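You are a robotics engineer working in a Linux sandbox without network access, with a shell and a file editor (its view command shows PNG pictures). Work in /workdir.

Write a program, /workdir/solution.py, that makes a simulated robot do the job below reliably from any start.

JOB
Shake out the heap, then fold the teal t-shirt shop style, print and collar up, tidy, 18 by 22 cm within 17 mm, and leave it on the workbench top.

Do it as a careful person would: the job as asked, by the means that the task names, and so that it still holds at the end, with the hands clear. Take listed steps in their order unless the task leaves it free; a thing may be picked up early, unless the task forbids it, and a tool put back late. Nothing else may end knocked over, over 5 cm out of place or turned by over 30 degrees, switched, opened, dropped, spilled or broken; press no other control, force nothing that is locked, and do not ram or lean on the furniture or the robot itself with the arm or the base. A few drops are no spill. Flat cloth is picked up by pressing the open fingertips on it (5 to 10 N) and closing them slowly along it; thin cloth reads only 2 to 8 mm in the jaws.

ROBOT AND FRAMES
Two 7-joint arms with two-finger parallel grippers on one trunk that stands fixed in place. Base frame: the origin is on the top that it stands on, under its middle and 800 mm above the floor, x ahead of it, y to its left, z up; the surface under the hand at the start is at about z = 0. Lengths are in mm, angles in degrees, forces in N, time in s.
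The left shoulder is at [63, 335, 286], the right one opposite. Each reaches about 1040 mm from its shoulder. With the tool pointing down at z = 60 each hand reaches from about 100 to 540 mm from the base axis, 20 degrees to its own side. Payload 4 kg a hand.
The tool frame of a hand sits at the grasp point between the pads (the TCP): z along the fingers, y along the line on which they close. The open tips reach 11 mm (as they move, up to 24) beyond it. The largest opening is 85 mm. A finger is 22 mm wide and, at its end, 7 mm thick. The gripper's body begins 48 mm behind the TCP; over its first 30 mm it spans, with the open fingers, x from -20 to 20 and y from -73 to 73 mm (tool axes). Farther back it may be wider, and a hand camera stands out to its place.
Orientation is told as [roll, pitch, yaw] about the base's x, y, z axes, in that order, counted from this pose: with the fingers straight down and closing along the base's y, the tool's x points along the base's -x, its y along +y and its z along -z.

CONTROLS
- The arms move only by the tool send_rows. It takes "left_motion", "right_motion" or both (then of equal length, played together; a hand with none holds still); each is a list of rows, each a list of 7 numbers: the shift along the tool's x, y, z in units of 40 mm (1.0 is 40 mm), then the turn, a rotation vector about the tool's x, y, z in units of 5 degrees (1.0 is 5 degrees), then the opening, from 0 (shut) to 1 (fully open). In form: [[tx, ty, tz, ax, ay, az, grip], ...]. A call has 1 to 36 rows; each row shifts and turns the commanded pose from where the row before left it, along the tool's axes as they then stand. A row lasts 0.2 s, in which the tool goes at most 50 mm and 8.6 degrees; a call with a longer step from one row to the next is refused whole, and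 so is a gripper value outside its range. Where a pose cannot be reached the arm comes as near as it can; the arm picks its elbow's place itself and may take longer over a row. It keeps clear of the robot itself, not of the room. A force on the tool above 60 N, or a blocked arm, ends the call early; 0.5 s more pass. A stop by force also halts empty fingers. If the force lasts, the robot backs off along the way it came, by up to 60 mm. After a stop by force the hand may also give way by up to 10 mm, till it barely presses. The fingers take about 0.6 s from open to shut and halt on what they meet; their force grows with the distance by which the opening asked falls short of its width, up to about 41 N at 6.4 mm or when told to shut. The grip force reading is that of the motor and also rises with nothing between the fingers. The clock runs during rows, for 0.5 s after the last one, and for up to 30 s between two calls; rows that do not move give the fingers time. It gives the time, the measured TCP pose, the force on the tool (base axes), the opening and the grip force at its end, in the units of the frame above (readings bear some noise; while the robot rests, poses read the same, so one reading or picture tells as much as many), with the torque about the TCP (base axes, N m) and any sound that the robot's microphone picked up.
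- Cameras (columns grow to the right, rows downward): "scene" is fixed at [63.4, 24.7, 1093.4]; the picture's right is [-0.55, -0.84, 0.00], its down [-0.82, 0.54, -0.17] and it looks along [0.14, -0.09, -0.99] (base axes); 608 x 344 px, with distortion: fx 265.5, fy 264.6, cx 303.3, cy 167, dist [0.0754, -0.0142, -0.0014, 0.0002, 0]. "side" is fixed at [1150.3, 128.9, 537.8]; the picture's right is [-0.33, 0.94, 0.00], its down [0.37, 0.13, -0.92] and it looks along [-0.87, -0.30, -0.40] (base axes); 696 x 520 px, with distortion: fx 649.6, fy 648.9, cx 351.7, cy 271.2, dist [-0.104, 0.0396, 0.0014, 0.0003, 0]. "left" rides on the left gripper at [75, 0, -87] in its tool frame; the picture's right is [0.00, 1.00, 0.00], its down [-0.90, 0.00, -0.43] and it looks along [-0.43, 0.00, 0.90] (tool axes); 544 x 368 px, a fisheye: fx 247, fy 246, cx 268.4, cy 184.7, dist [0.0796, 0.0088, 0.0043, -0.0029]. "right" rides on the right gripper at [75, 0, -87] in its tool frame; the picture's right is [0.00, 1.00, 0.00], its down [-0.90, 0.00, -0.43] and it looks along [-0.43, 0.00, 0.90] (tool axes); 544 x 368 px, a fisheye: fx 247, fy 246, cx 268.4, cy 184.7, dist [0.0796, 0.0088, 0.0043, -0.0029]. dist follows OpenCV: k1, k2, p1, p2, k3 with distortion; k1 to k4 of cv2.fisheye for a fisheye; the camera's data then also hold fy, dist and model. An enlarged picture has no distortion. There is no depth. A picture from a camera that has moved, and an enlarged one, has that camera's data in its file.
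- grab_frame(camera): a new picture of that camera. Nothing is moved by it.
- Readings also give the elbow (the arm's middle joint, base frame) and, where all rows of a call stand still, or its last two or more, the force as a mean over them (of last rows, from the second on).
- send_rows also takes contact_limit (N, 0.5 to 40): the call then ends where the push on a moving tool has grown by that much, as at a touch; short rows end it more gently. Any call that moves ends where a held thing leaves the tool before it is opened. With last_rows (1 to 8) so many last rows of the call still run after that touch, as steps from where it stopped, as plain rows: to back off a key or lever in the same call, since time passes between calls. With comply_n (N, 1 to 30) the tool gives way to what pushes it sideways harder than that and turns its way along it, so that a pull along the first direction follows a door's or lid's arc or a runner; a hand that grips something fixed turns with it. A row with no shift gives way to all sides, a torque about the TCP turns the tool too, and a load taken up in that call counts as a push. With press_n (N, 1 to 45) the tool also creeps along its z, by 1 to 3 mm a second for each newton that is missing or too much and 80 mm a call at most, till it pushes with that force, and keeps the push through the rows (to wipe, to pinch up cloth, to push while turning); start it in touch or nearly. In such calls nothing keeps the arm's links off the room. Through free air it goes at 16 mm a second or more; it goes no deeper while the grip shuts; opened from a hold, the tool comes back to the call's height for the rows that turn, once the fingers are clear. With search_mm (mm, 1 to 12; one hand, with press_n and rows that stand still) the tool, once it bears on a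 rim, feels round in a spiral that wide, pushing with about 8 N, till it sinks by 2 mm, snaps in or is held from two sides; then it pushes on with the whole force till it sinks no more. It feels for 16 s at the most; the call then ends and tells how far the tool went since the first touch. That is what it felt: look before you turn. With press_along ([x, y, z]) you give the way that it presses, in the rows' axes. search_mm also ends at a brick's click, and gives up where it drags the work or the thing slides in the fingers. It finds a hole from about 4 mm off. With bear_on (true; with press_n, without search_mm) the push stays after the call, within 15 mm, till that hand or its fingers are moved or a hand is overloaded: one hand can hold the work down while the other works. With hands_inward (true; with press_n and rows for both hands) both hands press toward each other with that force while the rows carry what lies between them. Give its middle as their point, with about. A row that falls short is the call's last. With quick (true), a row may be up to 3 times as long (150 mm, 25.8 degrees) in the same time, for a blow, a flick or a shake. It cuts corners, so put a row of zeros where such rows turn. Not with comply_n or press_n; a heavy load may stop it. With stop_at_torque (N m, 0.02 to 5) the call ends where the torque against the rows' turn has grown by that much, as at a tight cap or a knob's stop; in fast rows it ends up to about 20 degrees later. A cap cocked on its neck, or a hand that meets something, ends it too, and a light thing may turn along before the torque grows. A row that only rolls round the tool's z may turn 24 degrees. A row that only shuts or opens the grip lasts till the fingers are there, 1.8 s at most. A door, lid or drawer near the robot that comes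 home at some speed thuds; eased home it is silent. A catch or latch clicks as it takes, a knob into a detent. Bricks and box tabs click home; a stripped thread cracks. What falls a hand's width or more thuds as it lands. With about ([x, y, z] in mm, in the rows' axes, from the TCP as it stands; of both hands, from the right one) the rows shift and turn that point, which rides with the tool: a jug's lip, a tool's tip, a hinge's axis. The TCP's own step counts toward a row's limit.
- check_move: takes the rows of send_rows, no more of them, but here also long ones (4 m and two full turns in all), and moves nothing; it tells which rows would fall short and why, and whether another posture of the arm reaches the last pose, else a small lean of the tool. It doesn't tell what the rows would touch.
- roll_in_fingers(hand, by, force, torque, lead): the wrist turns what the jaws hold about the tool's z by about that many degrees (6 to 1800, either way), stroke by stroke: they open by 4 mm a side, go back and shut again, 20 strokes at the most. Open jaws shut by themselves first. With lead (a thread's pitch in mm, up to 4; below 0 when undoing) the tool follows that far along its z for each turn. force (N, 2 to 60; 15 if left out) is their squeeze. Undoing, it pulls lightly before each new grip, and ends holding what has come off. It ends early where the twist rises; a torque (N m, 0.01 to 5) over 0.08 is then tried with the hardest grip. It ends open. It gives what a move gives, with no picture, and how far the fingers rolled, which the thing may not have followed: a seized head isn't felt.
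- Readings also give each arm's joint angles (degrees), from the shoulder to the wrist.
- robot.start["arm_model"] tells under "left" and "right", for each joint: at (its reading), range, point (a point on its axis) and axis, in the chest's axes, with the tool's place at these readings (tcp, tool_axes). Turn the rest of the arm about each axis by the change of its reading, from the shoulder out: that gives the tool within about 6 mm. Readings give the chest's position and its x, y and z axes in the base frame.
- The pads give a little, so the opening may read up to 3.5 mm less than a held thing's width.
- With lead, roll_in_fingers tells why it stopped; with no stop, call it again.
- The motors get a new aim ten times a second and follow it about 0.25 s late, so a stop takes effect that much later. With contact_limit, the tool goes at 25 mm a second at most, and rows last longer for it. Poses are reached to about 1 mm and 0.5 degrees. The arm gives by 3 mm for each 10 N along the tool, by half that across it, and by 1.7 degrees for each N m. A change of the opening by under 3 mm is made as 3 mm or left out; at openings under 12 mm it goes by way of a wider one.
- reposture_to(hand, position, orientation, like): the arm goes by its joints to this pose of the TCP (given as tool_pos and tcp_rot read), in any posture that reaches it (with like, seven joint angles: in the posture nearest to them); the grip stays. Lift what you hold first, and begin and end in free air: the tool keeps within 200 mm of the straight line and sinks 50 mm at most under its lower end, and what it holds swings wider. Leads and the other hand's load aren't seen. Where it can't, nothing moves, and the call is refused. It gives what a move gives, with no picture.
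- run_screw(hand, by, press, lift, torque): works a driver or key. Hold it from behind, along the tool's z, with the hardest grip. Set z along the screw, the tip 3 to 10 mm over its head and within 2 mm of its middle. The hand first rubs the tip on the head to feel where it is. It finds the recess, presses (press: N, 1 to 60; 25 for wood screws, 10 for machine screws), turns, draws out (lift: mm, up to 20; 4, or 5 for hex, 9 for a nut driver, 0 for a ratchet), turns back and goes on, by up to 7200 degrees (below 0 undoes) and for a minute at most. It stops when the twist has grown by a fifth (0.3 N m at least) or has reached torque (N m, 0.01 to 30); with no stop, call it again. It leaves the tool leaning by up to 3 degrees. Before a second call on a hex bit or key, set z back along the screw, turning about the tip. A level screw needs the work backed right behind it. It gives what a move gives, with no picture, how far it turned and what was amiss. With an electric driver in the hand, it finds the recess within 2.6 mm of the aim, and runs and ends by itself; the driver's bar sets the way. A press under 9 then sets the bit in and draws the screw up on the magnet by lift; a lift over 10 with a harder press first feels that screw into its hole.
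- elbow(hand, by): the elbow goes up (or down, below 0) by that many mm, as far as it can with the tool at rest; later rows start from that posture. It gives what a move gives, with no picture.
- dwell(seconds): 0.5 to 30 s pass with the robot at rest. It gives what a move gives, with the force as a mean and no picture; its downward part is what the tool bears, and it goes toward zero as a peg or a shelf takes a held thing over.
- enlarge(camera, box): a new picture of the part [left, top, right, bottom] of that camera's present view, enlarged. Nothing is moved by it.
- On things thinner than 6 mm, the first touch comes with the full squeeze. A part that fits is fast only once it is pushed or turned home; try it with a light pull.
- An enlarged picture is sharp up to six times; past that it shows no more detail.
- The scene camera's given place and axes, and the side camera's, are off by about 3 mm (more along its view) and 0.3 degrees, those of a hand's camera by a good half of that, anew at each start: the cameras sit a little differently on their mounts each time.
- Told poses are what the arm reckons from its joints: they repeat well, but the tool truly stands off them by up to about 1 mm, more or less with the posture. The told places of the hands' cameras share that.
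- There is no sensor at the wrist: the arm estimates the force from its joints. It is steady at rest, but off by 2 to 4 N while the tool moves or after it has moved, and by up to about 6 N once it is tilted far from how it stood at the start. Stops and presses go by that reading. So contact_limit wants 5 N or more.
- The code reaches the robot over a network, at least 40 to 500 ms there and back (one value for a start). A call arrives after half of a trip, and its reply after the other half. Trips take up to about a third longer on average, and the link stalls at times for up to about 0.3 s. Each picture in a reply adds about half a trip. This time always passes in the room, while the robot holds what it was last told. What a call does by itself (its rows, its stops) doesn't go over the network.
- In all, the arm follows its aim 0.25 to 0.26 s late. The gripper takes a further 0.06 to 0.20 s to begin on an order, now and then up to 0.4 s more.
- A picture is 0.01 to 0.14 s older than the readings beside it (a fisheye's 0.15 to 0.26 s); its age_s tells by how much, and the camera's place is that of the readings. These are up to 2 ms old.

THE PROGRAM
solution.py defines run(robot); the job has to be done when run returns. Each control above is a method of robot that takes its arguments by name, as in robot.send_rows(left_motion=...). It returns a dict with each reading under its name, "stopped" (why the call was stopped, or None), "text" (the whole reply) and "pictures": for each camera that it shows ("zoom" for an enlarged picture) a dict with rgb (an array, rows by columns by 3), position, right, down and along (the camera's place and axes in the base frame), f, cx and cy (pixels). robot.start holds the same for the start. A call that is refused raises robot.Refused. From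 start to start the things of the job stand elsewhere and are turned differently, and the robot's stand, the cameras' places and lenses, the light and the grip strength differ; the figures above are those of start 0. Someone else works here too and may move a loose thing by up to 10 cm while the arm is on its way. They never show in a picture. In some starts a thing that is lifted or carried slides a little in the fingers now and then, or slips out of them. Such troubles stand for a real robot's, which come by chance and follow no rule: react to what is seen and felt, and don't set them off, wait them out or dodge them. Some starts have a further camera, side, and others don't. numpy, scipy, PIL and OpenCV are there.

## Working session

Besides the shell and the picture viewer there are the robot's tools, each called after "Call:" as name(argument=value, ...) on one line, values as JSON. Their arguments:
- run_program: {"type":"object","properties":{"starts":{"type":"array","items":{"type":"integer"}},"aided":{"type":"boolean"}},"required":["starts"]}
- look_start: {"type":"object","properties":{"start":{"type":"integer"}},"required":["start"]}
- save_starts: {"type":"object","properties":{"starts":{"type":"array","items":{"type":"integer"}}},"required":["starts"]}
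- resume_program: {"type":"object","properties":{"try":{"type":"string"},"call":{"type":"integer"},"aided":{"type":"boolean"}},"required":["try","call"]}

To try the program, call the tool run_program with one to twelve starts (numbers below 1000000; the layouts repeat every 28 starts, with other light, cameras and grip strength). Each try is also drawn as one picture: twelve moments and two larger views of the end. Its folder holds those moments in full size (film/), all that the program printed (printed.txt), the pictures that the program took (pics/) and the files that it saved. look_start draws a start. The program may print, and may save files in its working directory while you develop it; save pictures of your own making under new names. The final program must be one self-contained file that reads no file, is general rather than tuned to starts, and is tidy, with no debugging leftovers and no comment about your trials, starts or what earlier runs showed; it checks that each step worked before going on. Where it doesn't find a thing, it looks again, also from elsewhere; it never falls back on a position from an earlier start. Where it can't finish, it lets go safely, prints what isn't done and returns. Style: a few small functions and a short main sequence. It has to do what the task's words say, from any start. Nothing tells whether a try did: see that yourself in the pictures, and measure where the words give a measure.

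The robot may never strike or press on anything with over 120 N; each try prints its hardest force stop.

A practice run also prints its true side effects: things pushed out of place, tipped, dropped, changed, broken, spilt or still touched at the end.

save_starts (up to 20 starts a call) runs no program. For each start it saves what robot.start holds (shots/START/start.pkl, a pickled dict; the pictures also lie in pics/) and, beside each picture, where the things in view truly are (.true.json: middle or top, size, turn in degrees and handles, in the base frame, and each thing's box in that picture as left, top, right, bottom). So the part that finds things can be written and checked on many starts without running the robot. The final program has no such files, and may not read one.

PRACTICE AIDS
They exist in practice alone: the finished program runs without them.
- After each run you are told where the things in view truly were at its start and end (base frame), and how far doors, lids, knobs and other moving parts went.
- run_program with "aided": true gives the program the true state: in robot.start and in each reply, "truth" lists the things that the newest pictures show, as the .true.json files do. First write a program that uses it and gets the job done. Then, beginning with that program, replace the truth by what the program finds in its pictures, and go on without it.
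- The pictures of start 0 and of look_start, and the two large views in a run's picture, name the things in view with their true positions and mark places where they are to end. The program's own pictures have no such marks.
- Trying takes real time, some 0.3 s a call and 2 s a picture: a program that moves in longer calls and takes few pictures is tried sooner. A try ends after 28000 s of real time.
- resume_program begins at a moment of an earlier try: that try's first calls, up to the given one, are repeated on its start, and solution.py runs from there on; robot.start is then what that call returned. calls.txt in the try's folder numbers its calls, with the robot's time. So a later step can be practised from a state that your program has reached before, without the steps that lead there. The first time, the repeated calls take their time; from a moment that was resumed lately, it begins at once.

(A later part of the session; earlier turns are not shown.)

```bash
cd /workdir && cat dev/shirt.py dev/paths.py
```

```text
# ---------------------------------------------------------------- the shirt

def both_sides(half):
    half = np.array(half, float)
    return np.vstack([half, half[::-1] * [-1, 1]])


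COLLAR, HEM, SIDE = 13.0, -418.0, 155.0
INSET, TIP_INSET = 26.0, 32.0    # how far inside an edge or a tip the cloth is held
OUTLINE = both_sides([(10, -3), (30, 0), (52, COLLAR), (62, 4), (143, -34), (200, -72), (249, -115),
                      (189, -187), (SIDE, -170), (SIDE, HEM)])
RIM = along(OUTLINE, 6)
BODY = RIM[np.where(RIM[:, 1] > -190, np.abs(RIM[:, 0]) < 120, True)]
HEM_END, SHOULDERS = RIM[RIM[:, 1] < -300], RIM[RIM[:, 1] > -60]
PRINT = np.mgrid[-56:57:4, -212:-95:4].reshape(2, -1).T
COVER = np.vstack([along(OUTLINE, 50), np.mgrid[-90:91:60, -360:-59:60].reshape(2, -1).T])


class Sight:
    """The shirt's silhouette on the bench. The scene camera counts only where no hand's camera sees."""

    def __init__(self, view, middle):
        self.grid = Grid(middle, 1020, 2)
        teal, seen, light = np.zeros((3, self.grid.count, self.grid.count), np.float32)
        for rgb, clear, close in view.layers(self.grid, 4):
            weight = clear * (1.0 if close else 0.01)
            teal, seen, light = teal + weight * bridge(is_teal(rgb), 5), seen + weight, light + weight * rgb[..., 0]
        self.take(largest_part(bridge(teal > 0.6 * seen, 4)))
        if self.area:
            self.hidden = (seen[grow(self.mask, 4) & ~self.mask] == 0).mean()
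            light /= seen + 1e-6
            self.printed = grow(self.mask, -2) & (light > 1.8 * np.median(light[self.mask]))

    def take(self, mask):
        self.mask, self.area = mask, mask.sum() * self.grid.cell ** 2
        self.depth = cv2.GaussianBlur(depth_in(mask), (0, 0), 1) * self.grid.cell
        if self.area:
            self.middle = self.grid.xy[mask].mean(0)
            self.rim = self.grid.xy[mask & ~grow(mask, -1)]
            self.hull = cv2.convexHull(self.rim.astype(np.float32))[:, 0].astype(float)

    def depth_at(self, xy):
        cells = self.grid.cells(xy).astype(np.float32).reshape(1, -1, 2)
        return cv2.remap(self.depth, cells, None, cv2.INTER_LINEAR, borderMode=cv2.BORDER_REPLICATE)[0]

    def print_area(self):
        return self.printed.sum() * self.grid.cell ** 2

    def face_up(self, frame):
        return self.grid.read(self.printed, place(frame, PRINT)).mean() > 0.1

    def fit(self, angles=range(0, 360, 4)):
        """The frame, at about one of some angles, in which most of the shirt's outline lies on the silhouette's edge."""
        fits = [least_squares(lambda f: self.depth_at(place(f, RIM)), frame, loss="arctan", f_scale=7,
                              jac=self.slopes, max_nfev=25) for frame in self.guesses(angles)]
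        return min(fits, key=lambda fit: fit.cost).x

    def slopes(self, frame):
        steps = np.diag([1, 1, 0.3])
        return np.stack([(self.depth_at(place(frame + d, RIM)) - self.depth_at(place(frame - d, RIM)))
                         / (2 * d.sum()) for d in steps], -1)

    def guesses(self, angles):
        coarse = cv2.GaussianBlur(self.mask.astype(np.float32), (0, 0), 4)[::3, ::3]
        edges = 0.004 * coarse - cv2.Laplacian(coarse, -1)
        centre, found = np.array([0, HEM / 2]), []
        for angle in angles:
            turned = place(np.array([0.0, 0.0, angle]), np.vstack([OUTLINE, (0, 0)]) - centre)
            stencil = np.zeros((101, 101), np.float32)
            cv2.fillPoly(stencil, [np.rint(turned[:-1] / (3 * self.grid.cell) + 50).astype(np.int32)], 1)
            _, score, _, cell = cv2.minMaxLoc(cv2.filter2D(edges, -1, stencil, borderType=cv2.BORDER_CONSTANT))
            found.append((score, *(self.grid.place(3 * np.array(cell)) + turned[-1]), angle))
        return np.array(sorted(found, reverse=True))[:8, 1:]

    def matches(self, frame, points):
        """The share of some outline points that lie on the silhouette's edge."""
        return (np.abs(self.depth_at(place(frame, points))) < 11).mean()

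    def edge(self, frame, mark):
        """The place to pinch the rim near a mark (a point and the way outward there)."""
        point, outward = place(frame, mark[:1])[0], place(frame * (0, 0, 1), mark[1:])[0]
        offsets = self.rim - point
        score = offsets @ outward - (offsets @ across(outward)) ** 2 / 40 - 3 * over(norm(offsets) - 60)
        return self.rim[np.argmax(score)] - INSET * outward

    def bounds(self, frame, y=0, reach=np.inf):
        """The silhouette's lowest and highest x and y in a frame; if so wanted, of its part near some y."""
        rim = within(frame, self.rim)
        offsets = np.abs(rim[:, 1] - y)
        rim = rim[offsets <= offsets.min() + reach]
        return np.array([rim.min(0), rim.max(0)])

    def squared(self, frame):
        """The frame, near a given one, along the sides of the silhouette's rectangle."""
        down, right = np.gradient(cv2.GaussianBlur(self.depth, (0, 0), 3))
        normals = (right + 1j * down)[np.abs(self.depth) < 3]
        angle = frame[2] + wrap(np.angle((normals ** 4).sum(), deg=True) / 4 - frame[2], 90)
        low, high = self.bounds(np.array([0, 0, angle]))
        return np.append(place(np.array([0, 0, angle]), [((low[0] + high[0]) / 2, high[1] - COLLAR)])[0], angle)

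    def tip(self, point):
        """A place to pinch the tip of cloth at a point of the rim, and the way that the tip points."""
        near = self.grid.xy[self.mask & (norm(self.grid.xy - point) < 45)]
        outward = unit(point - near.mean(0))
        return point - TIP_INSET * outward, outward

    def tips(self):
        """Corners of the silhouette, each with how blunt it is."""
        cover = cv2.GaussianBlur(self.mask.astype(np.float32), (0, 0), 20 / self.grid.cell)
        corners, found = self.hull, []
        while len(corners):
            blunt = self.grid.read(cover, corners)
            found.append((corners[np.argmin(blunt)], blunt.min()))
            corners = corners[norm(corners - found[-1][0]) > 50]
        return found

    def corners(self, frame, near, reach):
        """How to pinch the silhouette's corners near a point of a frame and near its mirror image, if both are there."""
        found = []
        for point in place(frame, near * np.array([(1, 1), (-1, 1)])):
            corner, blunt = min(self.tips(), key=lambda tip: norm(tip[0] - point) + 300 * tip[1])
            if norm(corner - point) > reach or blunt > 0.42:
                return None
            found.append(self.tip(corner))
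        return found

    def ends(self):
        """The two points of the silhouette that lie farthest apart."""
        distance = norm(self.hull[:, None] - self.hull)
        return self.hull[list(np.unravel_index(np.argmax(distance), distance.shape))]


# ---------------------------------------------------------------- paths, in the cloth's frame

WIDTH, LENGTH, TOLERANCE = 180.0, 220.0, 17.0
CREASE = 88.0    # where the sides are folded; the last fold widens the shirt a little
STRIP, HANG = 480.0, 540.0    # the shirt's length when it hangs from a tip, and the hand's height then
SIDE_BENDS, TOP_BEND = (17.0, 3.0), 18.0    # cloth that a fold's bend takes up
SLACK = 15.0    # how far a pinch moves before the cloth follows it
MIRROR = np.array([-1, 1])

# Marks: places on the outline, each with the way outward there.
SLEEVE = np.array([(245, -112), (1, 0)])
HEM_CORNER = np.array([(SIDE, HEM), (0.71, -0.71)])
HEM_SIDE = np.array([(SIDE, HEM + 20), (1, 0)])
SHOULDER = np.array([(80, -4), (0.42, 0.91)])


def grips_at(*marks):
    return np.array([point - TIP_INSET * outward for point, outward in marks])


def laying(grips, shape):
    """Both hands' paths from where the cloth hangs from two grips to where it lies drawn out."""
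    onward = across(unit(grips[0] - grips[1]))
    onward *= np.sign((grips[0] - shape.mean(0)) @ onward)
    length = grips[0] @ onward - (shape @ onward).min()
    behind = np.array([length + 30, length - 20, 0.72 * length, 0.48 * length, 0.24 * length, 0])
    return at(grips[:, None] - behind[:, None] * onward, np.maximum(behind, 10))


def turning(start, end):
    """Both hands' paths between two pairs of places, as if they held a bar, and the bar's turn on the way."""
    share = np.linspace(0, 1, 6)[1:-1, None]
    first, last = (pair[0][..., None, :] - pair[1][..., None, :] for pair in (start, end))
    turns = wrap(heading(last) - heading(first)) * share[:, 0]
    span = (1 - share) * norm(first[..., :2])[..., None] + share * norm(last[..., :2])[..., None]
    half = at(span * toward(heading(first) + turns), 0) / 2
    middle = sum(weight * (pair[0] + pair[1])[..., None, :] / 2 for weight, pair in ((1 - share, start), (share, end)))
    return middle + half, middle - half, turns


def arc(start, end, landing, pull=0):
    """A fold's path from a pinch to its landing. A pull first draws the whole shirt outward, away from the landing."""
    outward, angles = unit(np.subtract(start, end)), np.linspace(0.5, np.pi, 7)
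    pulled, end = start + (pull and pull + SLACK) * outward, end + pull * outward
    share = (1 - np.cos(angles)) / 2
    heights = 0.42 * norm(end - pulled) * np.sin(angles) + landing * share
    return np.vstack([at(start, 0), at(pulled, 14), at(pulled + share[:, None] * (end - pulled), heights)])


def side_fold(grips, creases, pull=0):
    """The paths that fold a side over, held at its sleeve and near its hem. The creases are the fold's x there."""
    return [arc((x, y), (2 * crease - x + np.sign(crease) * bend, y), landing, pull)
            for (x, y), crease, bend, landing in zip(grips, creases, SIDE_BENDS, (16, 12))]


def plain_side_fold(side, pull=0):
    return side_fold(np.array([(188, -112), (SIDE - INSET, HEM + 25)]) * (side, 1), [side * CREASE] * 2, pull)


def top_fold(grips):
    """The paths that fold the collar's end down onto the hem, and draw it taut as it lands."""
    paths = np.array([arc((x, y), (x, 2 * (COLLAR - LENGTH) - y - TOP_BEND), 22) for x, y in grips])
    paths[:, -1, 1] -= SLACK
    return paths


PLAIN_TOP_FOLD = top_fold([(66, -27), (-66, -27)])
HEM_GRIPS = grips_at(HEM_CORNER, HEM_CORNER * MIRROR)

# The room that the shirt takes: laid down by two far corners, flat, and with its sides folded.
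SPREAD = np.vstack([along(both_sides([(235, 0), (190, -260), (90, -310)]), 50),
                    np.mgrid[-150:151:75, -225:-74:75].reshape(2, -1).T])
FLAT = np.clip(COVER, (-225, HEM), 225)
BAND = along(both_sides([(CREASE, COLLAR), (CREASE, HEM - 30)]), 60)
```

```bash
cd /workdir && cat dev/plan.py
```

```text
# ---------------------------------------------------------------- choosing places

LIMIT = 380    # the highest cost of a step that is still tried
PULLS = (1, 0), (1, 90), (-1, 90)
POST = np.array([-35.0, 0.0])    # the mast, seen from above, where it passes the wrists
LEANS = np.mgrid[-30:61:15, 0:29:14].reshape(2, -1).T    # outward, and with the wrist to the arm's own side
SIDE_LEANS = np.linspace(-35, 35, len(LEANS))[:, None]    # of a pinch, in which both fingertips touch the bench


def other(hand):
    return HANDS[1 - HANDS.index(hand)]


def keep_off(distance, least):
    return 20 * over(least - 15 - distance) + 7 * over(least - distance) + 0.5 * over(least + 50 - distance)


def lean_cost(lean, height):
    return lean * np.where(height < 100, 0.6, 0.2) + 5 * over(lean - 32 - height / 4)


def clash(a, b):
    """The cost of two arms' nearness. Each is given by its camera and its joints."""
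    (camera_a, arm_a), (camera_b, arm_b) = ((links[..., :2, :], links[..., 1:, :]) for links in (a, b))
    return keep_off(np.minimum.reduce([apart(arm_a, arm_b), apart(camera_a, arm_b) + 48, apart(camera_b, arm_a) + 48,
                                       apart(camera_a, camera_b) + 55]), 125)


class Planner:
    """Costs, roughly in mm of shortfall, of places for the hands and the cloth.

    Rough costs see the arms from above; they pick the few places for which the arms' links are worked out.
    """

    def __init__(self, arms, bench):
        self.arms, self.bench, self.sites = arms, bench, None
        self.foot = {h: np.array([at(shoulder, 0), shoulder]) for h, shoulder in arms.shoulder.items()}
        radius, height, lean = np.meshgrid(np.arange(5, 1500, 10), np.arange(0, 640, 20), np.arange(-35, 71, 5),
                                           indexing="ij")
        shoulder, ahead = arms.shoulder["left"], np.array([1.0, 0.0])
        strain = arm_links(shoulder, at(shoulder[:2] + radius[..., None] * ahead, height), lean[..., None] * ahead)[1]
        self.table = (3 * strain + lean_cost(np.abs(lean), height)).min(-1)

    def extent(self, hand, tips):
        """How far out the arm reaches, seen from above: near its base the wrist lies beyond the fingers."""
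        offset = (tips - self.arms.shoulder[hand])[..., :2]
        return self.arms.shoulder[hand][:2] + unit(offset) * np.maximum(norm(offset), 275)[..., None]

    def tight(self, hand, tips):
        """The cost of places for the fingers: near things on the bench, the robot's feet or the bench's rim."""
        room, free, inland = (self.bench.read(name, tips) for name in ("room", "free", "inland"))
        low = (3 * over(48 - np.where(tips[..., 2] <= 10, room, free)) + 0.7 * over(80 - free) + 0.2 * over(60 - inland)
               + keep_off(norm(tips[..., :2]), 115))
        return (np.where(tips[..., 2] < 140, low, 4 * over(40 - inland))
                + keep_off(norm((tips - self.arms.shoulder[hand])[..., :2]), 150)
                + 8 * over(np.abs(self.arms.bearing(hand, tips)) - 135))

    def effort(self, hand, tips):
        """The rough cost of places for one hand."""
        shoulder, extent = self.arms.shoulder[hand], self.extent(hand, tips)
        radius = np.minimum(norm((tips - shoulder)[..., :2]), 1490)
        mast, base = (gap(post, shoulder, extent) for post in (POST, self.arms.shoulder[other(hand)]))
        return (self.table[(radius / 10).astype(int), np.rint(tips[..., 2] / 20).astype(int)] + self.tight(hand, tips)
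                + keep_off(mast, 110) + keep_off(base, 135) + 4 * over(-50 - self.bench.read("aloft", extent)))

    def crowding(self, left, right):
        """The rough cost of the arms' nearness to each other."""
        a, b = (self.arms.shoulder[h][:2] for h in HANDS)
        left, right = self.extent("left", left), self.extent("right", right)

        def parted(p, q, start, end):
            return ((p - start) * across(end - start)).sum(-1) * ((q - start) * across(end - start)).sum(-1) < 0

        distance = np.minimum(gap(left, b, right), gap(right, a, left))
        return 7 * over(140 - np.where(parted(a, left, b, right) & parted(b, right, a, left), -distance, distance))

    def posture(self, hand, p, yawed=True):
        """An arm's camera and joints at poses, and the cost of these. Their yaws may be left open."""
        tips, leans, foot = p[..., :3], p[..., 4:6], self.foot[other(hand)]
        links, strain = arm_links(self.arms.shoulder[hand], tips, leans)
        cost = (4 * strain + 15 * over(strain - 20) + lean_cost(norm(leans), tips[..., 2]) + self.tight(hand, tips)
                + keep_off(apart(links, MAST), 105) + keep_off(apart(links, foot), 125)
                + 4 * over(-90 - self.bench.read("aloft", links[..., 1, :])))
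        low, high = self.arms.yaw_range(hand, links, leans)
        links = np.concatenate([links[..., :1, :] - at(yawed * 80 * toward(p[..., None, 3]), 0), links], -2)
        if yawed:
            twist, knuckles = np.maximum(low - p[..., 3], p[..., 3] - high), 65 * toward(p[..., 3] + 90)
            free = np.minimum(*(self.bench.read("free", tips[..., :2] + side * knuckles) for side in (1, -1)))
            cost += 0.15 * over(twist + 60) + np.where(tips[..., 2] == 0, 8, 2) * over(twist)
            cost += np.where(tips[..., 2] < 40, 4 * over(25 - free) + 0.5 * over(50 - free), 0)
            cost += sum(3 * over(90 - apart(links[..., :2, :], post)) for post in (MAST, *self.foot.values()))
        return links, cost

    def square_yaw(self, hand, path, beside):
        """The yaw that closes along a path: with the camera away from the other hand, if the last joint allows."""
        yaw, away = (heading(p[..., i, :] - path[..., 1, :])[..., None] for p, i in ((path, -1), (beside, 1)))
        yaw, middles = away + wrap(yaw + 90 - away, 180), self.arms.bearing(hand, path) + 180
        yaw += 180 * (np.abs(wrap(yaw - middles)).max(-1, keepdims=True) > 145)
        return middles[..., :1] + wrap(yaw - middles[..., :1])

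    def leaning(self, paths, square=False):
        """The costs along a path for each hand, and the poses in which the hands keep clear of each other.

        A square pinch at a path's start closes along the path, so the hand can only lean to the side there.
        """
        options, each = [], np.arange(paths[0].size // 3)
        for hand, path, beside in zip(HANDS, paths, paths[::-1]):
            shoulder = self.arms.shoulder[hand]
            outward = unit((path - shoulder)[..., None, :2])
            leans = LEANS[:, :1] * outward - np.sign(shoulder[1]) * LEANS[:, 1:] * across(outward)
            yaw = self.square_yaw(hand, path, beside) if square else np.zeros(1)
            if square:
                leans[..., 0, :, :] = SIDE_LEANS * toward(yaw)
            poses = pose(path[..., None, :], yaw[..., None], leans).reshape(len(each), -1, 7)
            options.append((poses, *self.posture(hand, poses, square)))
        poses, links, costs = zip(*options)
        picks = [cost.argmin(1) for cost in costs]
        for i in (0, 1, 0):
            fixed = each, picks[1 - i]
            total = costs[i] + costs[1 - i][fixed][:, None] + clash(links[i], links[1 - i][fixed][:, None])
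            picks[i] = total.argmin(1)
        return total.min(1).reshape(paths[0].shape[:-1]), [p[each, pick] for p, pick in zip(poses, picks)]

    def paths(self, left, right, rough=False, square=False):
        """The cost of one path for each hand: its worst point, and a little of the rest."""
        if rough:
            cost = 0.5 * (self.effort("left", left) + self.effort("right", right)) + 0.1 * self.crowding(left, right)
        else:
            cost = self.leaning((left, right), square)[0]
        return cost.max(-1) + 0.3 * cost.mean(-1)

    def folding(self, frames, paths, rough=False):
        """The costs of a fold's two paths in a frame: with the left hand on the first, and on the second."""
        paths = [place(frames, path[[0, 1, 3, 5, 6, -1]]) for path in paths]
        costs = np.array([self.paths(*order, rough, square=True) for order in (paths, paths[::-1])])
        return costs + 4 * over(costs - LIMIT) + 3 * over(40 - self.bench.read("free", sum(paths)[..., 1, :] / 2))

    def finishing(self, frames, side, pull, rough=False):
        """The cost of what is left once the shirt has been pulled to one side and that side has been folded."""
        frames = at(place(frames, [(side * pull, 0)])[..., 0, :], frames[..., 2])
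        return (0.3 * pull + self.cramped(place(frames, BAND), 30)
                + sum(self.folding(frames, fold, rough).min(0) for fold in (plain_side_fold(-side), PLAIN_TOP_FOLD)))

    def cramped(self, points, margin=15):
        """The cost of cloth that lies at some points: worst against the robot, milder near anything else."""
        posts = np.min([norm(points - post[:2]) for post in (MAST[0], *self.arms.shoulder.values())], 0)
        short = over(margin - self.bench.read("room", points))
        return 2 * short.max(-1) + 5 * short.mean(-1) + 10 * over(72 - posts.min(-1))

    def places(self, shape, cost, margin=15, count=300):
        """Good frames for cloth of some shape, several at each angle, with their costs."""
        spots = self.bench.spots(0, 4)
        spots, found = spots[norm(spots - (250, 0)) < 800], []
        for angle in np.arange(-180, 180, 7.5):
            cramped = self.cramped(place(at(spots, angle), shape), margin)
            free = np.argsort(cramped)[:max(20, (cramped < 300).sum())]
            frames = at(spots[free], angle)
            rough = cramped[free] + cost(frames, True)
            found += [(rough[i] + 15 * rank, *frames[i]) for rank, i in enumerate(np.argsort(rough)[:20])]
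        frames = np.array(sorted(found))[:count, 1:]
        return frames, self.cramped(place(frames, shape), margin) + cost(frames, False)

    def fold_places(self):
        """The frames in which the flat shirt can best be folded, with their costs."""
        def cost(frames, rough):
            return np.min([self.folding(frames, plain_side_fold(side, pull), rough).min(0)
                           + self.finishing(frames, side, pull, rough) for side, pull in PULLS[:1 if rough else None]], 0)

        if self.sites is None:
            frames, costs = self.places(FLAT, cost, count=220)
            self.sites = frames[np.argsort(costs)[:90]]
        return self.sites, self.cramped(place(self.sites, FLAT)) + cost(self.sites, False)

    def lay(self, frames, paths, held=None, rough=False):
        """The cost of taking cloth that is held at two places to two paths in a frame, and along them."""
        ways, turn = [place(frames, path[[0, 2, 4, 5]]) for path in paths], 0
        if held is not None:
            *leads, turns = turning(at(held, 200), [way[..., 0, :] for way in ways])
            ways, turn = [np.concatenate(parts, -2) for parts in zip(leads, ways)], np.abs(turns[..., -1])
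        return self.paths(*ways, rough) + 0.15 * turn + 0.05 * self.crowding(*ways).max(-1)

    def sleeve_hand(self):
        """The hand that had best hold the shirt's own left side."""
        frames, costs = self.fold_places()
        left, right = ((costs + self.lay(frames, laying(HEM_GRIPS[::step], COVER))).min() for step in (-1, 1))
        note(f"sleeve hand {left:.0f} {right:.0f} best place {frames[0].round()} {costs[0]:.0f}")
        return "left" if left < right else "right"

    def strip(self, hand, start, head_hand):
        """Where one hand hangs and shakes the shirt, and the frame in which it then draws it out."""
        def cost(frames, rough):
            ends = {h: place(frames, [(0, 0 if h == head_hand else 30 - STRIP, 0)]) for h in HANDS}
            drawing = self.effort(hand, place(frames, [(0, -STRIP, 300), (0, -STRIP / 2, 160), (0, 0, 0)])).max(-1)
            return (self.paths(*ends.values(), rough) + drawing + 0.1 * self.crowding(*ends.values())[..., 0]
                    + 0.05 * norm(ends[other(head_hand)][..., 0, :2] - start))

        frames, costs = self.places([(0, y) for y in np.linspace(-STRIP, -60, 6)], cost, 110)
        frame = frames[np.argmin(costs)]
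        tail, behind = place(frame, [(0, -STRIP), (0, -STRIP - 80)])
        spots = self.bench.spots(0)
        ways = np.concatenate([np.linspace(end, spots, 7, axis=1)[:, 1:] for end in (start, tail)], 1)
        costs = (self.effort(hand, at(spots, HANG)) + self.effort(hand, at(ways, 300)).max(-1)
                 + self.cramped(ways, 100) + 0.1 * norm(spots - start) + 0.3 * norm(spots - behind))
        return spots[np.argmin(costs)], frame

    def grip(self, hand, way, outward, turns=0, beside=None, square=False):
        """A way of poses with its yaws, and its first lean, chosen for a pinch. The other hand's way may lie beside it."""
        swivel, lean = (grid.ravel() for grid in np.meshgrid(np.arange(-90, 91, 10), np.arange(-35, 36, 3.5)))
        middle = self.arms.bearing(hand, way[0]) + 180
        yaw = middle + wrap(heading(outward) + np.array([[90], [-90]]) + swivel - middle)
        ways = pose(way[:, :3], yaw[..., None] + turns, way[:, 4:6])
        ways[..., 0, 4:6] = lean[:, None] * toward(yaw)
        links, costs = self.posture(hand, ways)
        if beside is not None:
            costs += clash(links, self.posture(other(hand), beside)[0])
        costs -= costs.min((0, 1))
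        cost = costs[..., 0] + costs[..., 1:].max(-1, initial=0) + 0.8 * np.abs(swivel) + square * 8 * over(np.abs(swivel) - 15)
        note(f"grip {hand} cost {cost.min():.0f} swivel {swivel[np.argmin(cost) % len(swivel)]} lean {lean[np.argmin(cost) % len(lean)]}")
        return ways[np.unravel_index(np.argmin(cost), cost.shape)]

    def ways(self, paths, outwards, turns=0, square=False):
        """The poses of both hands along paths that begin with a pinch."""
        ways = self.leaning(paths, square)[1]
        for i in (0, 1, 0):
            ways[i] = self.grip(HANDS[i], ways[i], outwards[i], turns, ways[1 - i], square)
        return dict(zip(HANDS, ways))

    def viewpoints(self, target, turn):
        """Poses from which the hands' cameras see a place, for the hands that can get there."""
        offsets = np.vstack([r * toward(np.arange(turn, turn + 360, 20)) for r in (100, 170, 240, 310, 380)])
        tips = np.vstack([at(target + offsets, z) for z in (330, 380, 430)])
        leans = unit(target - tips[:, :2]) * np.degrees(np.arctan(norm(target - tips[:, :2]) / tips[:, 2]))[:, None]
        plain = 0.5 * (430 - tips[:, 2]) + 2 * over(norm(leans) - 22) + 0.3 * over(-self.bench.read("room", tips) - 60)
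        costs = {}
        for hand in HANDS:
            shoulder = self.arms.shoulder[hand]
            links, strain = arm_links(shoulder, tips, leans)
            wrists = links[:, 1]
            clear = np.minimum(gap(POST, shoulder, wrists), gap(POST, wrists, tips))
            costs[hand] = (plain + 10 * strain + 5 * over(185 - clear) + 0.02 * norm((tips - shoulder)[:, :2])
                           + 5 * over(230 - gap(self.arms.shoulder[other(hand)], wrists, tips))
                           + 4 * over(-80 - self.bench.read("aloft", wrists)))
        both = (costs["left"][:, None] + costs["right"] + 4 * self.crowding(tips[:, None], tips)
                + 3 * over(280 - norm(tips[:, None, :2] - tips[:, :2])))
        picks = dict(zip(HANDS, np.unravel_index(np.argmin(both), both.shape)))
        if both.min() > 260:
            hand = min(HANDS, key=lambda h: costs[h].min())
            picks = {hand: np.argmin(costs[hand])}
        poses = {}
        for hand, i in picks.items():
            middle = self.arms.bearing(hand, tips[i]) + 180
            twist = wrap(heading(leans[i]) + 180 - middle)
            poses[hand] = pose(tips[i], middle + (twist if abs(twist) < 150 else wrap(twist, 180)), leans[i], OPEN)
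        return poses

    def parking(self, hand, busy):
        """A resting pose clear of the places that the other hand goes to."""
        shoulder = self.arms.shoulder[hand]
        spots = at(shoulder[:2] + 330 * toward(np.sign(shoulder[1]) * np.arange(-50, 101, 10)), 330)[:, None]
        apart = np.minimum(gap(spots, self.arms.shoulder[other(hand)], busy), gap(busy, shoulder, spots)).min(-1)
        costs = (3 * over(280 - apart) + 0.4 * over(-self.bench.read("room", spots[:, 0]))
                 + 0.05 * norm(spots[:, 0] - self.arms.now(hand)[:3]))
        spot = spots[np.argmin(costs), 0]
        return self.arms.reach(hand, spot, self.arms.bearing(hand, spot) + 180)
```

```bash
cd /workdir && cat dev/act.py dev/main.py
```

```text
# ---------------------------------------------------------------- handling the cloth

PRESS = 2.3
RELEASE = (1, 1, 18), (2, 4, 36), (4, 8, 36), (30, 28, 36), (30, 130, 36)


def shortening(opening):
    """How far the fingertips draw back as they open."""
    return 13.3 * (opening / OPEN) ** 2.8


class Worker:
    def __init__(self, robot):
        self.robot, self.arms, self.bench = robot, Arms(robot), Bench()
        self.planner = Planner(self.arms, self.bench)
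        self.cloth = None
        self.tried = []

    def travel(self, goals, busy=None):
        """Takes empty hands to their goals. A hand without one is parked clear of the other's places."""
        arms, planner = self.arms, self.planner
        busy = np.array([p[:3] for p in goals.values()]) if busy is None else busy
        goals = {h: goals[h] if h in goals else planner.parking(h, busy) for h in HANDS}
        first, second = sorted(HANDS, key=lambda h: planner.crowding(
            *(goals[h][:3] if each == h else arms.now(each)[:3] for each in HANDS)))
        if not arms.swing(first, goals[first]):
            arms.swing(second, planner.parking(second, np.linspace(arms.now(first), goals[first], 5)[:, :3]))
            if not arms.swing(first, goals[first]):
                arms.circle(first, goals[first])
        if not arms.swing(second, goals[second]):
            arms.circle(second, goals[second])

    def view_of(self, target, turn=0):
        goals = self.planner.viewpoints(target, turn)
        self.travel(goals)
        self.arms.follow({h: [p] for h, p in goals.items()})
        return View([self.robot.grab_frame(camera=c)["pictures"][c] for c in ("scene", *goals)], self.arms.bodies())

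    def survey(self):
        """Finds the shirt and maps the bare bench around it and between the arms."""
        pictures = self.robot.start["pictures"]
        first = View([pictures[c] for c in ("scene", *HANDS)], self.arms.bodies())
        self.cloth = self.bench.find_cloth(first)
        if self.cloth is not None:
            self.bench.add(first, self.cloth)
        second = self.view_of(np.array([280.0, 0.0]))
        self.cloth = self.bench.find_cloth(second) if self.cloth is None else self.cloth
        sight = self.look()
        self.bench.add(second, self.cloth)
        return sight

    def look(self):
        for attempt, elsewhere in enumerate([(300, 0), (400, 450), (400, -450), (100, 750), (100, -750), (300, 0)]):
            with contextlib.suppress(Trouble):
                view = self.view_of(np.array(elsewhere, float) if self.cloth is None else self.cloth, 7 * attempt)
                self.cloth = self.bench.find_cloth(view)
                sight = None if self.cloth is None else Sight(view, self.cloth)
                if sight and sight.area > 12000 and sight.hidden < 0.08 + 0.1 * attempt:
                    self.cloth = sight.middle
                    self.bench.add(view, self.cloth)
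                    return sight
        raise Unfinished("the shirt is not to be seen")

    def worn(self, spots):
        """A cost that keeps the hands from places where a step has failed."""
        return sum((3 * over(60 - norm(spots[..., :2] - before)) for before in self.tried), 0 * spots[..., 0])

    def reaching(self, corners):
        """The cost of pinching two corners, the first with the left hand."""
        spots = at([spot for spot, _ in corners], 0)
        return self.planner.paths(*spots[:, None]) + 0.1 * self.planner.crowding(*spots) + self.worn(spots).max()

    def pinch(self, ways, outwards, height=18):
        """Presses the open fingertips on the cloth where the ways begin, and closes them along it.

        The finger that stands farther in stays in its place, so that the cloth is not drawn along.
        """
        arms, starts, inward = self.arms, {}, {}
        for (hand, way), outward in zip(ways.items(), outwards):
            closing = toward(way[0, 3] + 90)
            inward[hand] = at(-closing * (outward @ closing) / 2, 0)
            starts[hand] = way[0] + pose(-PINCH * inward[hand], 0, opening=PINCH)
            self.tried.append(way[0, :2])
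        self.travel({h: arms.reach(h, at(p, 150), p[3], p[4:6], PINCH) for h, p in starts.items()},
                    np.vstack([*ways.values()])[:, :3])
        arms.follow({h: [*(arms.reach(h, at(p, z), p[3], p[4:6], PINCH) for z in (110, 85, 62)),
                         *(p + pose(UP * z, 0) for z in (44, 30, height))] for h, p in starts.items()})
        for hand, p in starts.items():
            if not arms.follow({hand: [p - pose(UP * 14, 0)]}, step=5, contact_limit=6):
                raise Trouble("the fingers did not meet the bench")
        openings = np.append(np.linspace(PINCH, 0, 9)[1:], 0)
        rises = shortening(PINCH) - shortening(openings) - PRESS
        arms.follow({h: arms.now(h) + pose(np.outer(PINCH - openings, inward[h]) + np.outer(rises, UP), 0,
                                           opening=openings - PINCH) for h in ways})
        if not all(arms.holds(h) for h in ways):
            raise Trouble("the fingers closed on nothing")
        del self.tried[-len(ways):]

    def carry(self, ways, part=slice(None), **options):
        """Takes the hands along a part of their ways, leaning them further where the arms' reach needs it."""
        return self.arms.follow({h: [self.arms.reach(h, p[:3], p[3], p[4:6]) for p in way[part]]
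                                 for h, way in ways.items()}, **options)

    def set_down(self, ways, first, step):
        """Takes the hands to the ends of their ways and lets go."""
        self.carry(ways, slice(first, None), step=step)
        self.release(list(ways), unit(sum(way[-1, :2] - way[-3, :2] for way in ways.values())))

    def release(self, hands, onward):
        """Opens the fingers, slips them off the cloth's edge and lifts them."""
        ways = {}
        for hand in hands:
            p = self.arms.now(hand)
            rise = 0.4 * np.abs(p[4:6] @ toward(p[3] + 90))
            ways[hand] = [self.arms.reach(hand, p[:3] + at(onward[:2] * ahead, up + rise), p[3], p[4:6], opening)
                          for ahead, up, opening in RELEASE]
        with contextlib.suppress(Trouble):
            self.arms.follow(ways, step=30)

    def shake(self, hands, stroke, times):
        down = {h: np.append(self.arms.tool(h)[1].T @ (-stroke * UP / 40), [0, 0, 0, 0]) for h in hands}
        stopped = self.arms.send({h: [row.tolist(), (-row).tolist()] * times for h, row in down.items()}, quick=True)
        if stopped:
            raise Trouble(stopped)

    def let_go(self, hand):
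        p = self.arms.now(hand)
        with contextlib.suppress(Trouble):
            self.arms.follow({hand: [self.arms.reach(hand, at(p, z), p[3], p[4:6], PINCH)
                                     for z in (p[2] + 2, p[2] + 4, p[2] + 6, max(p[2] + 8, 200))]})

    def put_down(self):
        """Lets go of whatever is held, low over the bare bench, and lifts the hands."""
        arms = self.arms
        first, last = sorted(HANDS, key=lambda h: (arms.holds(h), self.bench.read("room", arms.now(h))))
        self.let_go(first)
        p = arms.now(last)
        if arms.holds(last) and p[2] > 100:
            spots = self.bench.spots(60)
            costs = self.planner.effort(last, at(spots, 100)) + 0.3 * norm(spots - p[:2]) + 2 * over(150 - self.bench.read("room", spots))
            self.cloth = spots[np.argmin(costs)]
            above, low = (arms.reach(last, at(self.cloth, z)) for z in (max(p[2], 300), 90))
            arms.swing(first, self.planner.parking(first, np.linspace(p, above, 5)[:, :3]))
            try:
                arms.follow({last: [above, low]})
            except Trouble:
                arms.swing(last, low)
        self.let_go(last)

    def shake_out(self, sight, tips):
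        """Lifts the shirt by one of some tips, shakes it, and draws it out. Gives where that tip ends."""
        arms, planner = self.arms, self.planner

        def cost(choice):
            hand, point, blunt = choice
            spot = at(sight.tip(point)[0], 0)
            return planner.effort(hand, spot) + 600 * blunt - 0.3 * norm(point - sight.middle) + self.worn(spot)

        hand, point, _ = min(((h, *tip) for h in HANDS for tip in tips), key=cost)
        spot, outward = sight.tip(point)
        hang, frame = planner.strip(hand, spot, planner.sleeve_hand())
        tail, head = place(frame, [(0, -STRIP), (0, 0)])
        onward = unit(head - tail)
        path = np.array([at(spot, 0), at(spot, 200), at(hang, HANG), at(tail + 50 * onward, STRIP - 30),
                         at(tail + 250 * onward, 240), at(head, 10)])
        if norm(hang - tail) > 200:
            path[3:5, 2] = 250, 150
        bearings = arms.bearing(hand, path)
        first = planner.grip(hand, pose(path, 0), outward, bearings - bearings[0])
        way = {hand: pose(path, planner.grip(hand, first[-1:], onward)[0, 3] + bearings - bearings[-1])}
        way[hand][:2], way[hand][2, 3] = first[:2], bearings[2] + 180
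        self.pinch(way, [outward], 24)
        self.carry(way, slice(1, 3))
        arms.raise_elbows()
        self.shake([hand], 70, 3)
        self.set_down(way, 3, 36)
        self.cloth = (head + tail) / 2
        return head

    def stretch(self, ways, first):
        """Draws the hands apart till the cloth is taut, and widens the rest of their ways to suit."""
        arms, span = self.arms, ways["left"][first, :3] - ways["right"][first, :3]
        away = {"left": pose(unit(span), 0), "right": pose(-unit(span), 0)}
        self.carry({h: way + 70 * away[h] for h, way in ways.items()}, [first], step=8, contact_limit=5)
        for hand in HANDS:
            ways[hand][first:] += away[hand] * (norm(arms.now("left")[:2] - arms.now("right")[:2]) - 16 - norm(span)) / 2

    def lay(self, corners, paths, frame, stretch=False):
        """Lifts the shirt by two corners, shakes it, and lays it down along two paths in a frame."""
        spots, outwards = zip(*corners)
        laid = [place(frame, path) for path in paths]
        *leads, turns = turning(at(spots, 200), [path[0] for path in laid])
        turns = np.concatenate([[0, 0], turns, np.full(len(laid[0]), turns[-1] + turns[0])])
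        ways = self.planner.ways([np.vstack([at(spot, 0), at(spot, 120), *parts]) for spot, *parts in zip(spots, leads, laid)],
                                 outwards, turns)
        self.tried.append(frame[:2])
        self.pinch(ways, outwards)
        self.carry(ways, slice(1, 7))
        self.arms.raise_elbows()
        if stretch:
            self.stretch(ways, 6)
            self.carry(ways, [6])
        self.shake(HANDS, 50, 2)
        self.set_down(ways, 7, 35)
        self.tried.pop()
        self.cloth = np.mean([path[-4, :2] for path in laid], 0)

    def lay_best(self, plans):
        """Makes the cheapest of some lays, each given by its cost and its arguments. Tells whether there was one."""
        if plans:
            note(f"chosen {min(plans, key=lambda plan: plan[0])[3].round()} costs {[round(plan[0]) for plan in plans]}")
            self.lay(*min(plans, key=lambda plan: plan[0])[1:])
        return bool(plans)

    def spread(self, corners):
        """Holds the shirt taut by two far corners, so that it falls open. Tells whether they were in reach.

        If the corners are its own right and left cuff, in that order, it comes to lie on its print.
        """
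        planner, plans = self.planner, []
        grips = np.array([(1, 0), (-1, 0)]) * min(0.5 * norm(corners[0][0] - corners[1][0]), 200)
        for step in (1, -1):
            held, reaching = [spot for spot, _ in corners[::step]], self.reaching(corners[::step])
            paths = laying(grips[::step], SPREAD)

            def cost(frames, rough):
                hem = planner.paths(*(place(frames, [(x, -260, 0)]) for x in (132, -132)[::step]), rough)
                return planner.lay(frames, paths, held, rough) + np.minimum(hem, 250) + self.worn(frames)

            if reaching < LIMIT:
                frames, costs = planner.places(SPREAD, cost, count=120)
                plans.append((reaching + costs.min(), corners[::step], paths, frames[np.argmin(costs)], True))
        return self.lay_best(plans)

    def lay_by_hem(self, corners):
        """Lays the shirt out by its hem, where it can be folded. Tells whether that was in reach."""
        planner, plans = self.planner, []
        frames, folding = planner.fold_places()
        for step in (1, -1):
            held, reaching = [spot for spot, _ in corners[::step]], self.reaching(corners[::step])
            paths = laying(HEM_GRIPS[::step], COVER)
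            costs = planner.lay(frames, paths, held) + self.worn(frames)
            best = np.argmin(costs + folding)
            note(f"option {step} reach {reaching:.0f} lay {costs[best]:.0f} folding {folding[best]:.0f} goal {frames[best].round()}")
            if max(reaching, costs[best]) < LIMIT:
                plans.append((reaching + costs[best] + folding[best], corners[::step], paths, frames[best]))
        return self.lay_best(plans)

    def best_fold(self, frame, folds):
        """The cheapest of some folds, each given with a cost of its own: its whole cost, and each hand's path."""
        plans = []
        for cost, fold in folds:
            paths, costs = [place(frame, path) for path in fold], self.planner.folding(frame, fold)
            plans.append((cost + costs.min() + sum(self.worn(path[0]) for path in paths), paths[::(1, -1)[costs.argmin()]]))
        cost, paths = min(plans, key=lambda plan: plan[0])
        note(f"fold cost {cost:.0f} own {self.planner.paths(*paths, square=True):.0f} via {[within(frame, p[[0, 1, -1]]).round().astype(int).tolist() for p in paths]}")
        return cost, paths

    def fold(self, paths):
        """Pinches the cloth where two paths begin and carries it over along them."""
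        outwards = [unit(path[1, :2] - path[-1, :2]) for path in paths]
        ways = self.planner.ways(paths, outwards, square=True)
        self.pinch(ways, outwards)
        self.set_down(ways, 1, 30)
        self.cloth = np.mean([path[-1, :2] for path in paths], 0)


# ---------------------------------------------------------------- the job

def lies_ready(worker, sight, frame):
    """Whether the shirt lies flat on its print, in a place where it can be folded."""
    low, high = sight.bounds(frame)
    note(f"body {sight.matches(frame, BODY):.2f} low {low.round()} high {high.round()}")
    return (sight.matches(frame, BODY) > 0.85 and min(-low[0], high[0]) > SLEEVES and not sight.face_up(frame)
            and worker.best_fold(frame, next_folds(worker.planner, sight, frame, 0))[0] < 3 * LIMIT)


def tips_to_lift(sight, frame):
    """The silhouette's tips, each with a cost. Plain corners of the shirt come first."""
    known = sight.matches(frame, RIM) > 0.36 and sight.area > 65000
    for point, blunt in sight.tips():
        near = RIM[norm(RIM - within(frame, point)) < 90]
        yield point, blunt - (known and len(near) > 10 and sight.matches(frame, near))


def open_further(worker, sight, frame, head):
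    """One step toward a flat shirt: by the hem, else by the cuffs or the ends, else by one tip.

    Gives where that one tip ends; given back as head, it is taken for the shirt's own left cuff.
    """
    face_up = sight.face_up(frame)
    hem = sight.area > 85000 and sight.matches(frame, HEM_END) > 0.65 and sight.corners(frame, HEM_CORNER[0], 55)
    cuffs = sight.area > 70000 and sight.matches(frame, SHOULDERS) > 0.52 and sight.corners(frame, SLEEVE[0], 110)
    if hem and not (face_up and sight.matches(frame, BODY) > 0.8) and worker.lay_by_hem(hem):
        return None
    if cuffs and worker.spread(cuffs[::-1] if face_up else cuffs):
        return None
    if head is not None and norm(np.subtract(*sight.ends())) > 330:
        if worker.spread([sight.tip(end) for end in sorted(sight.ends(), key=lambda end: -norm(end - head))]):
            return None
    return worker.shake_out(sight, list(tips_to_lift(sight, frame)))


def flatten(worker, sight):
    """Shakes the shirt out until it lies flat on its print."""
    head = None
    for _ in range(ROUNDS):
        frame = sight.fit()
        note(f"area {sight.area} share {sight.matches(frame, RIM):.2f} print {sight.print_area()} folding -", sight, frame)
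        if lies_ready(worker, sight, frame):
            return sight, frame
        if worker.arms.reading["time_s"] > DEADLINE:
            break
        try:
            head = open_further(worker, sight, frame, head)
        except Trouble as trouble:
            print("Starting a step over:", str(trouble)[:80])
            worker.put_down()
        sight = worker.look()
    raise Unfinished("the shirt does not lie flat")


def find_again(worker, frame):
    """Looks at the shirt during the folds. Gives its frame, near a given one, and how many folds it shows."""
    sight = worker.look()
    width, length = np.ptp(sight.bounds(frame), axis=0)
    made = 3 if length < 330 else 2 if width < 250 else 1 if width < 375 else 0
    frame = sight.squared(frame) if made > 1 else sight.fit(frame[2] + np.arange(-16, 17, 4))
    low, high = sight.bounds(frame)
    note(f"rect {(high - low).round()} made {made} low {low.round()} high {high.round()} fill {sight.area / (high - low).prod():.2f} print {sight.print_area()} frame {frame.round()}", sight, frame)
    return sight, frame, made


def is_tidy(sight, frame, made):
    """Whether the shirt has the shape that it should have after so many folds."""
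    low, high = sight.bounds(frame)
    (width, length), fill = high - low, sight.area / (high - low).prod()
    if made < 2:
        return sight.matches(frame, BODY) > 0.5 and (made == 0 or abs(min(-low[0], high[0]) - CREASE) < 28)
    if made == 2:
        return abs(width - WIDTH) < TOLERANCE + 5 and length > 400 and fill > 0.85
    return max(abs(width - WIDTH), abs(length - LENGTH)) < TOLERANCE - 3 and fill > 0.84 and sight.print_area() > 2500


def next_folds(planner, sight, frame, made):
    """Ways to make the next fold, each with a cost: one side onto the back, the other, the collar's end onto the hem."""
    def grips(*marks):
        return within(frame, [sight.edge(frame, mark) for mark in marks])

    if made == 2:
        return [(0, top_fold(grips(SHOULDER, SHOULDER * MIRROR)))]
    if made == 1:
        side = np.sign(sight.bounds(frame)[:, 0].sum())
        edges = np.array([sight.bounds(frame, y, 30)[int(side < 0), 0] for y in (-110, -370)])
        choices = [(0, side, edges + side * (2 * CREASE + 2), 0)]
    else:
        choices = [(planner.finishing(frame, side, pull), side, [side * CREASE] * 2, pull) for side in (1, -1) for pull in (0, 50, 80, 110)]
    folds = []
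    for cost, side, creases, pull in choices:
        sleeve, hem = grips(SLEEVE * (side, 1), HEM_SIDE * (side, 1))
        folds += [(cost + 1.5 * inward + upward, side_fold([sleeve - (side * inward, 0), hem + (0, upward)], creases, pull))
                  for inward in np.arange(0, 1 + over(abs(sleeve[0]) - 170), 20) for upward in (0, 25, 50)]
    return folds


def fold_up(worker, sight, frame):
    """Folds the flat shirt, checking each fold. Gives the last look at it and whether it came out right."""
    made = 0
    for _ in range(6):
        try:
            worker.fold(worker.best_fold(frame, next_folds(worker.planner, sight, frame, made))[1])
        except Trouble as trouble:
            print("Starting a fold over:", str(trouble)[:80])
            worker.put_down()
        sight, frame, made = find_again(worker, frame)
        if not is_tidy(sight, frame, made) and STRICT:
            break
        if made == 3:
            print("Folded to %.0f by %.0f mm." % tuple(np.ptp(sight.bounds(frame), axis=0)), is_tidy(sight, frame, made))
            return sight, True
    return sight, False


def run(robot):
    robot = instrument(robot)
    worker = Worker(robot)
    try:
        sight = worker.survey()
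        for _ in range(ATTEMPTS):
            sight, done = fold_up(worker, *flatten(worker, sight))
            note("end", robot.grab_frame(camera="side") and None) if "side" in robot.start["pictures"] else 0
            if done:
                return
        raise Unfinished("the folds did not come out tidy")
    except (Trouble, Unfinished) as trouble:
        print("Not done:", str(trouble)[:80])
        worker.put_down()


ROUNDS, ATTEMPTS, DEADLINE, SLEEVES, STRICT = 12, 4, 1e9, 170, 1
```

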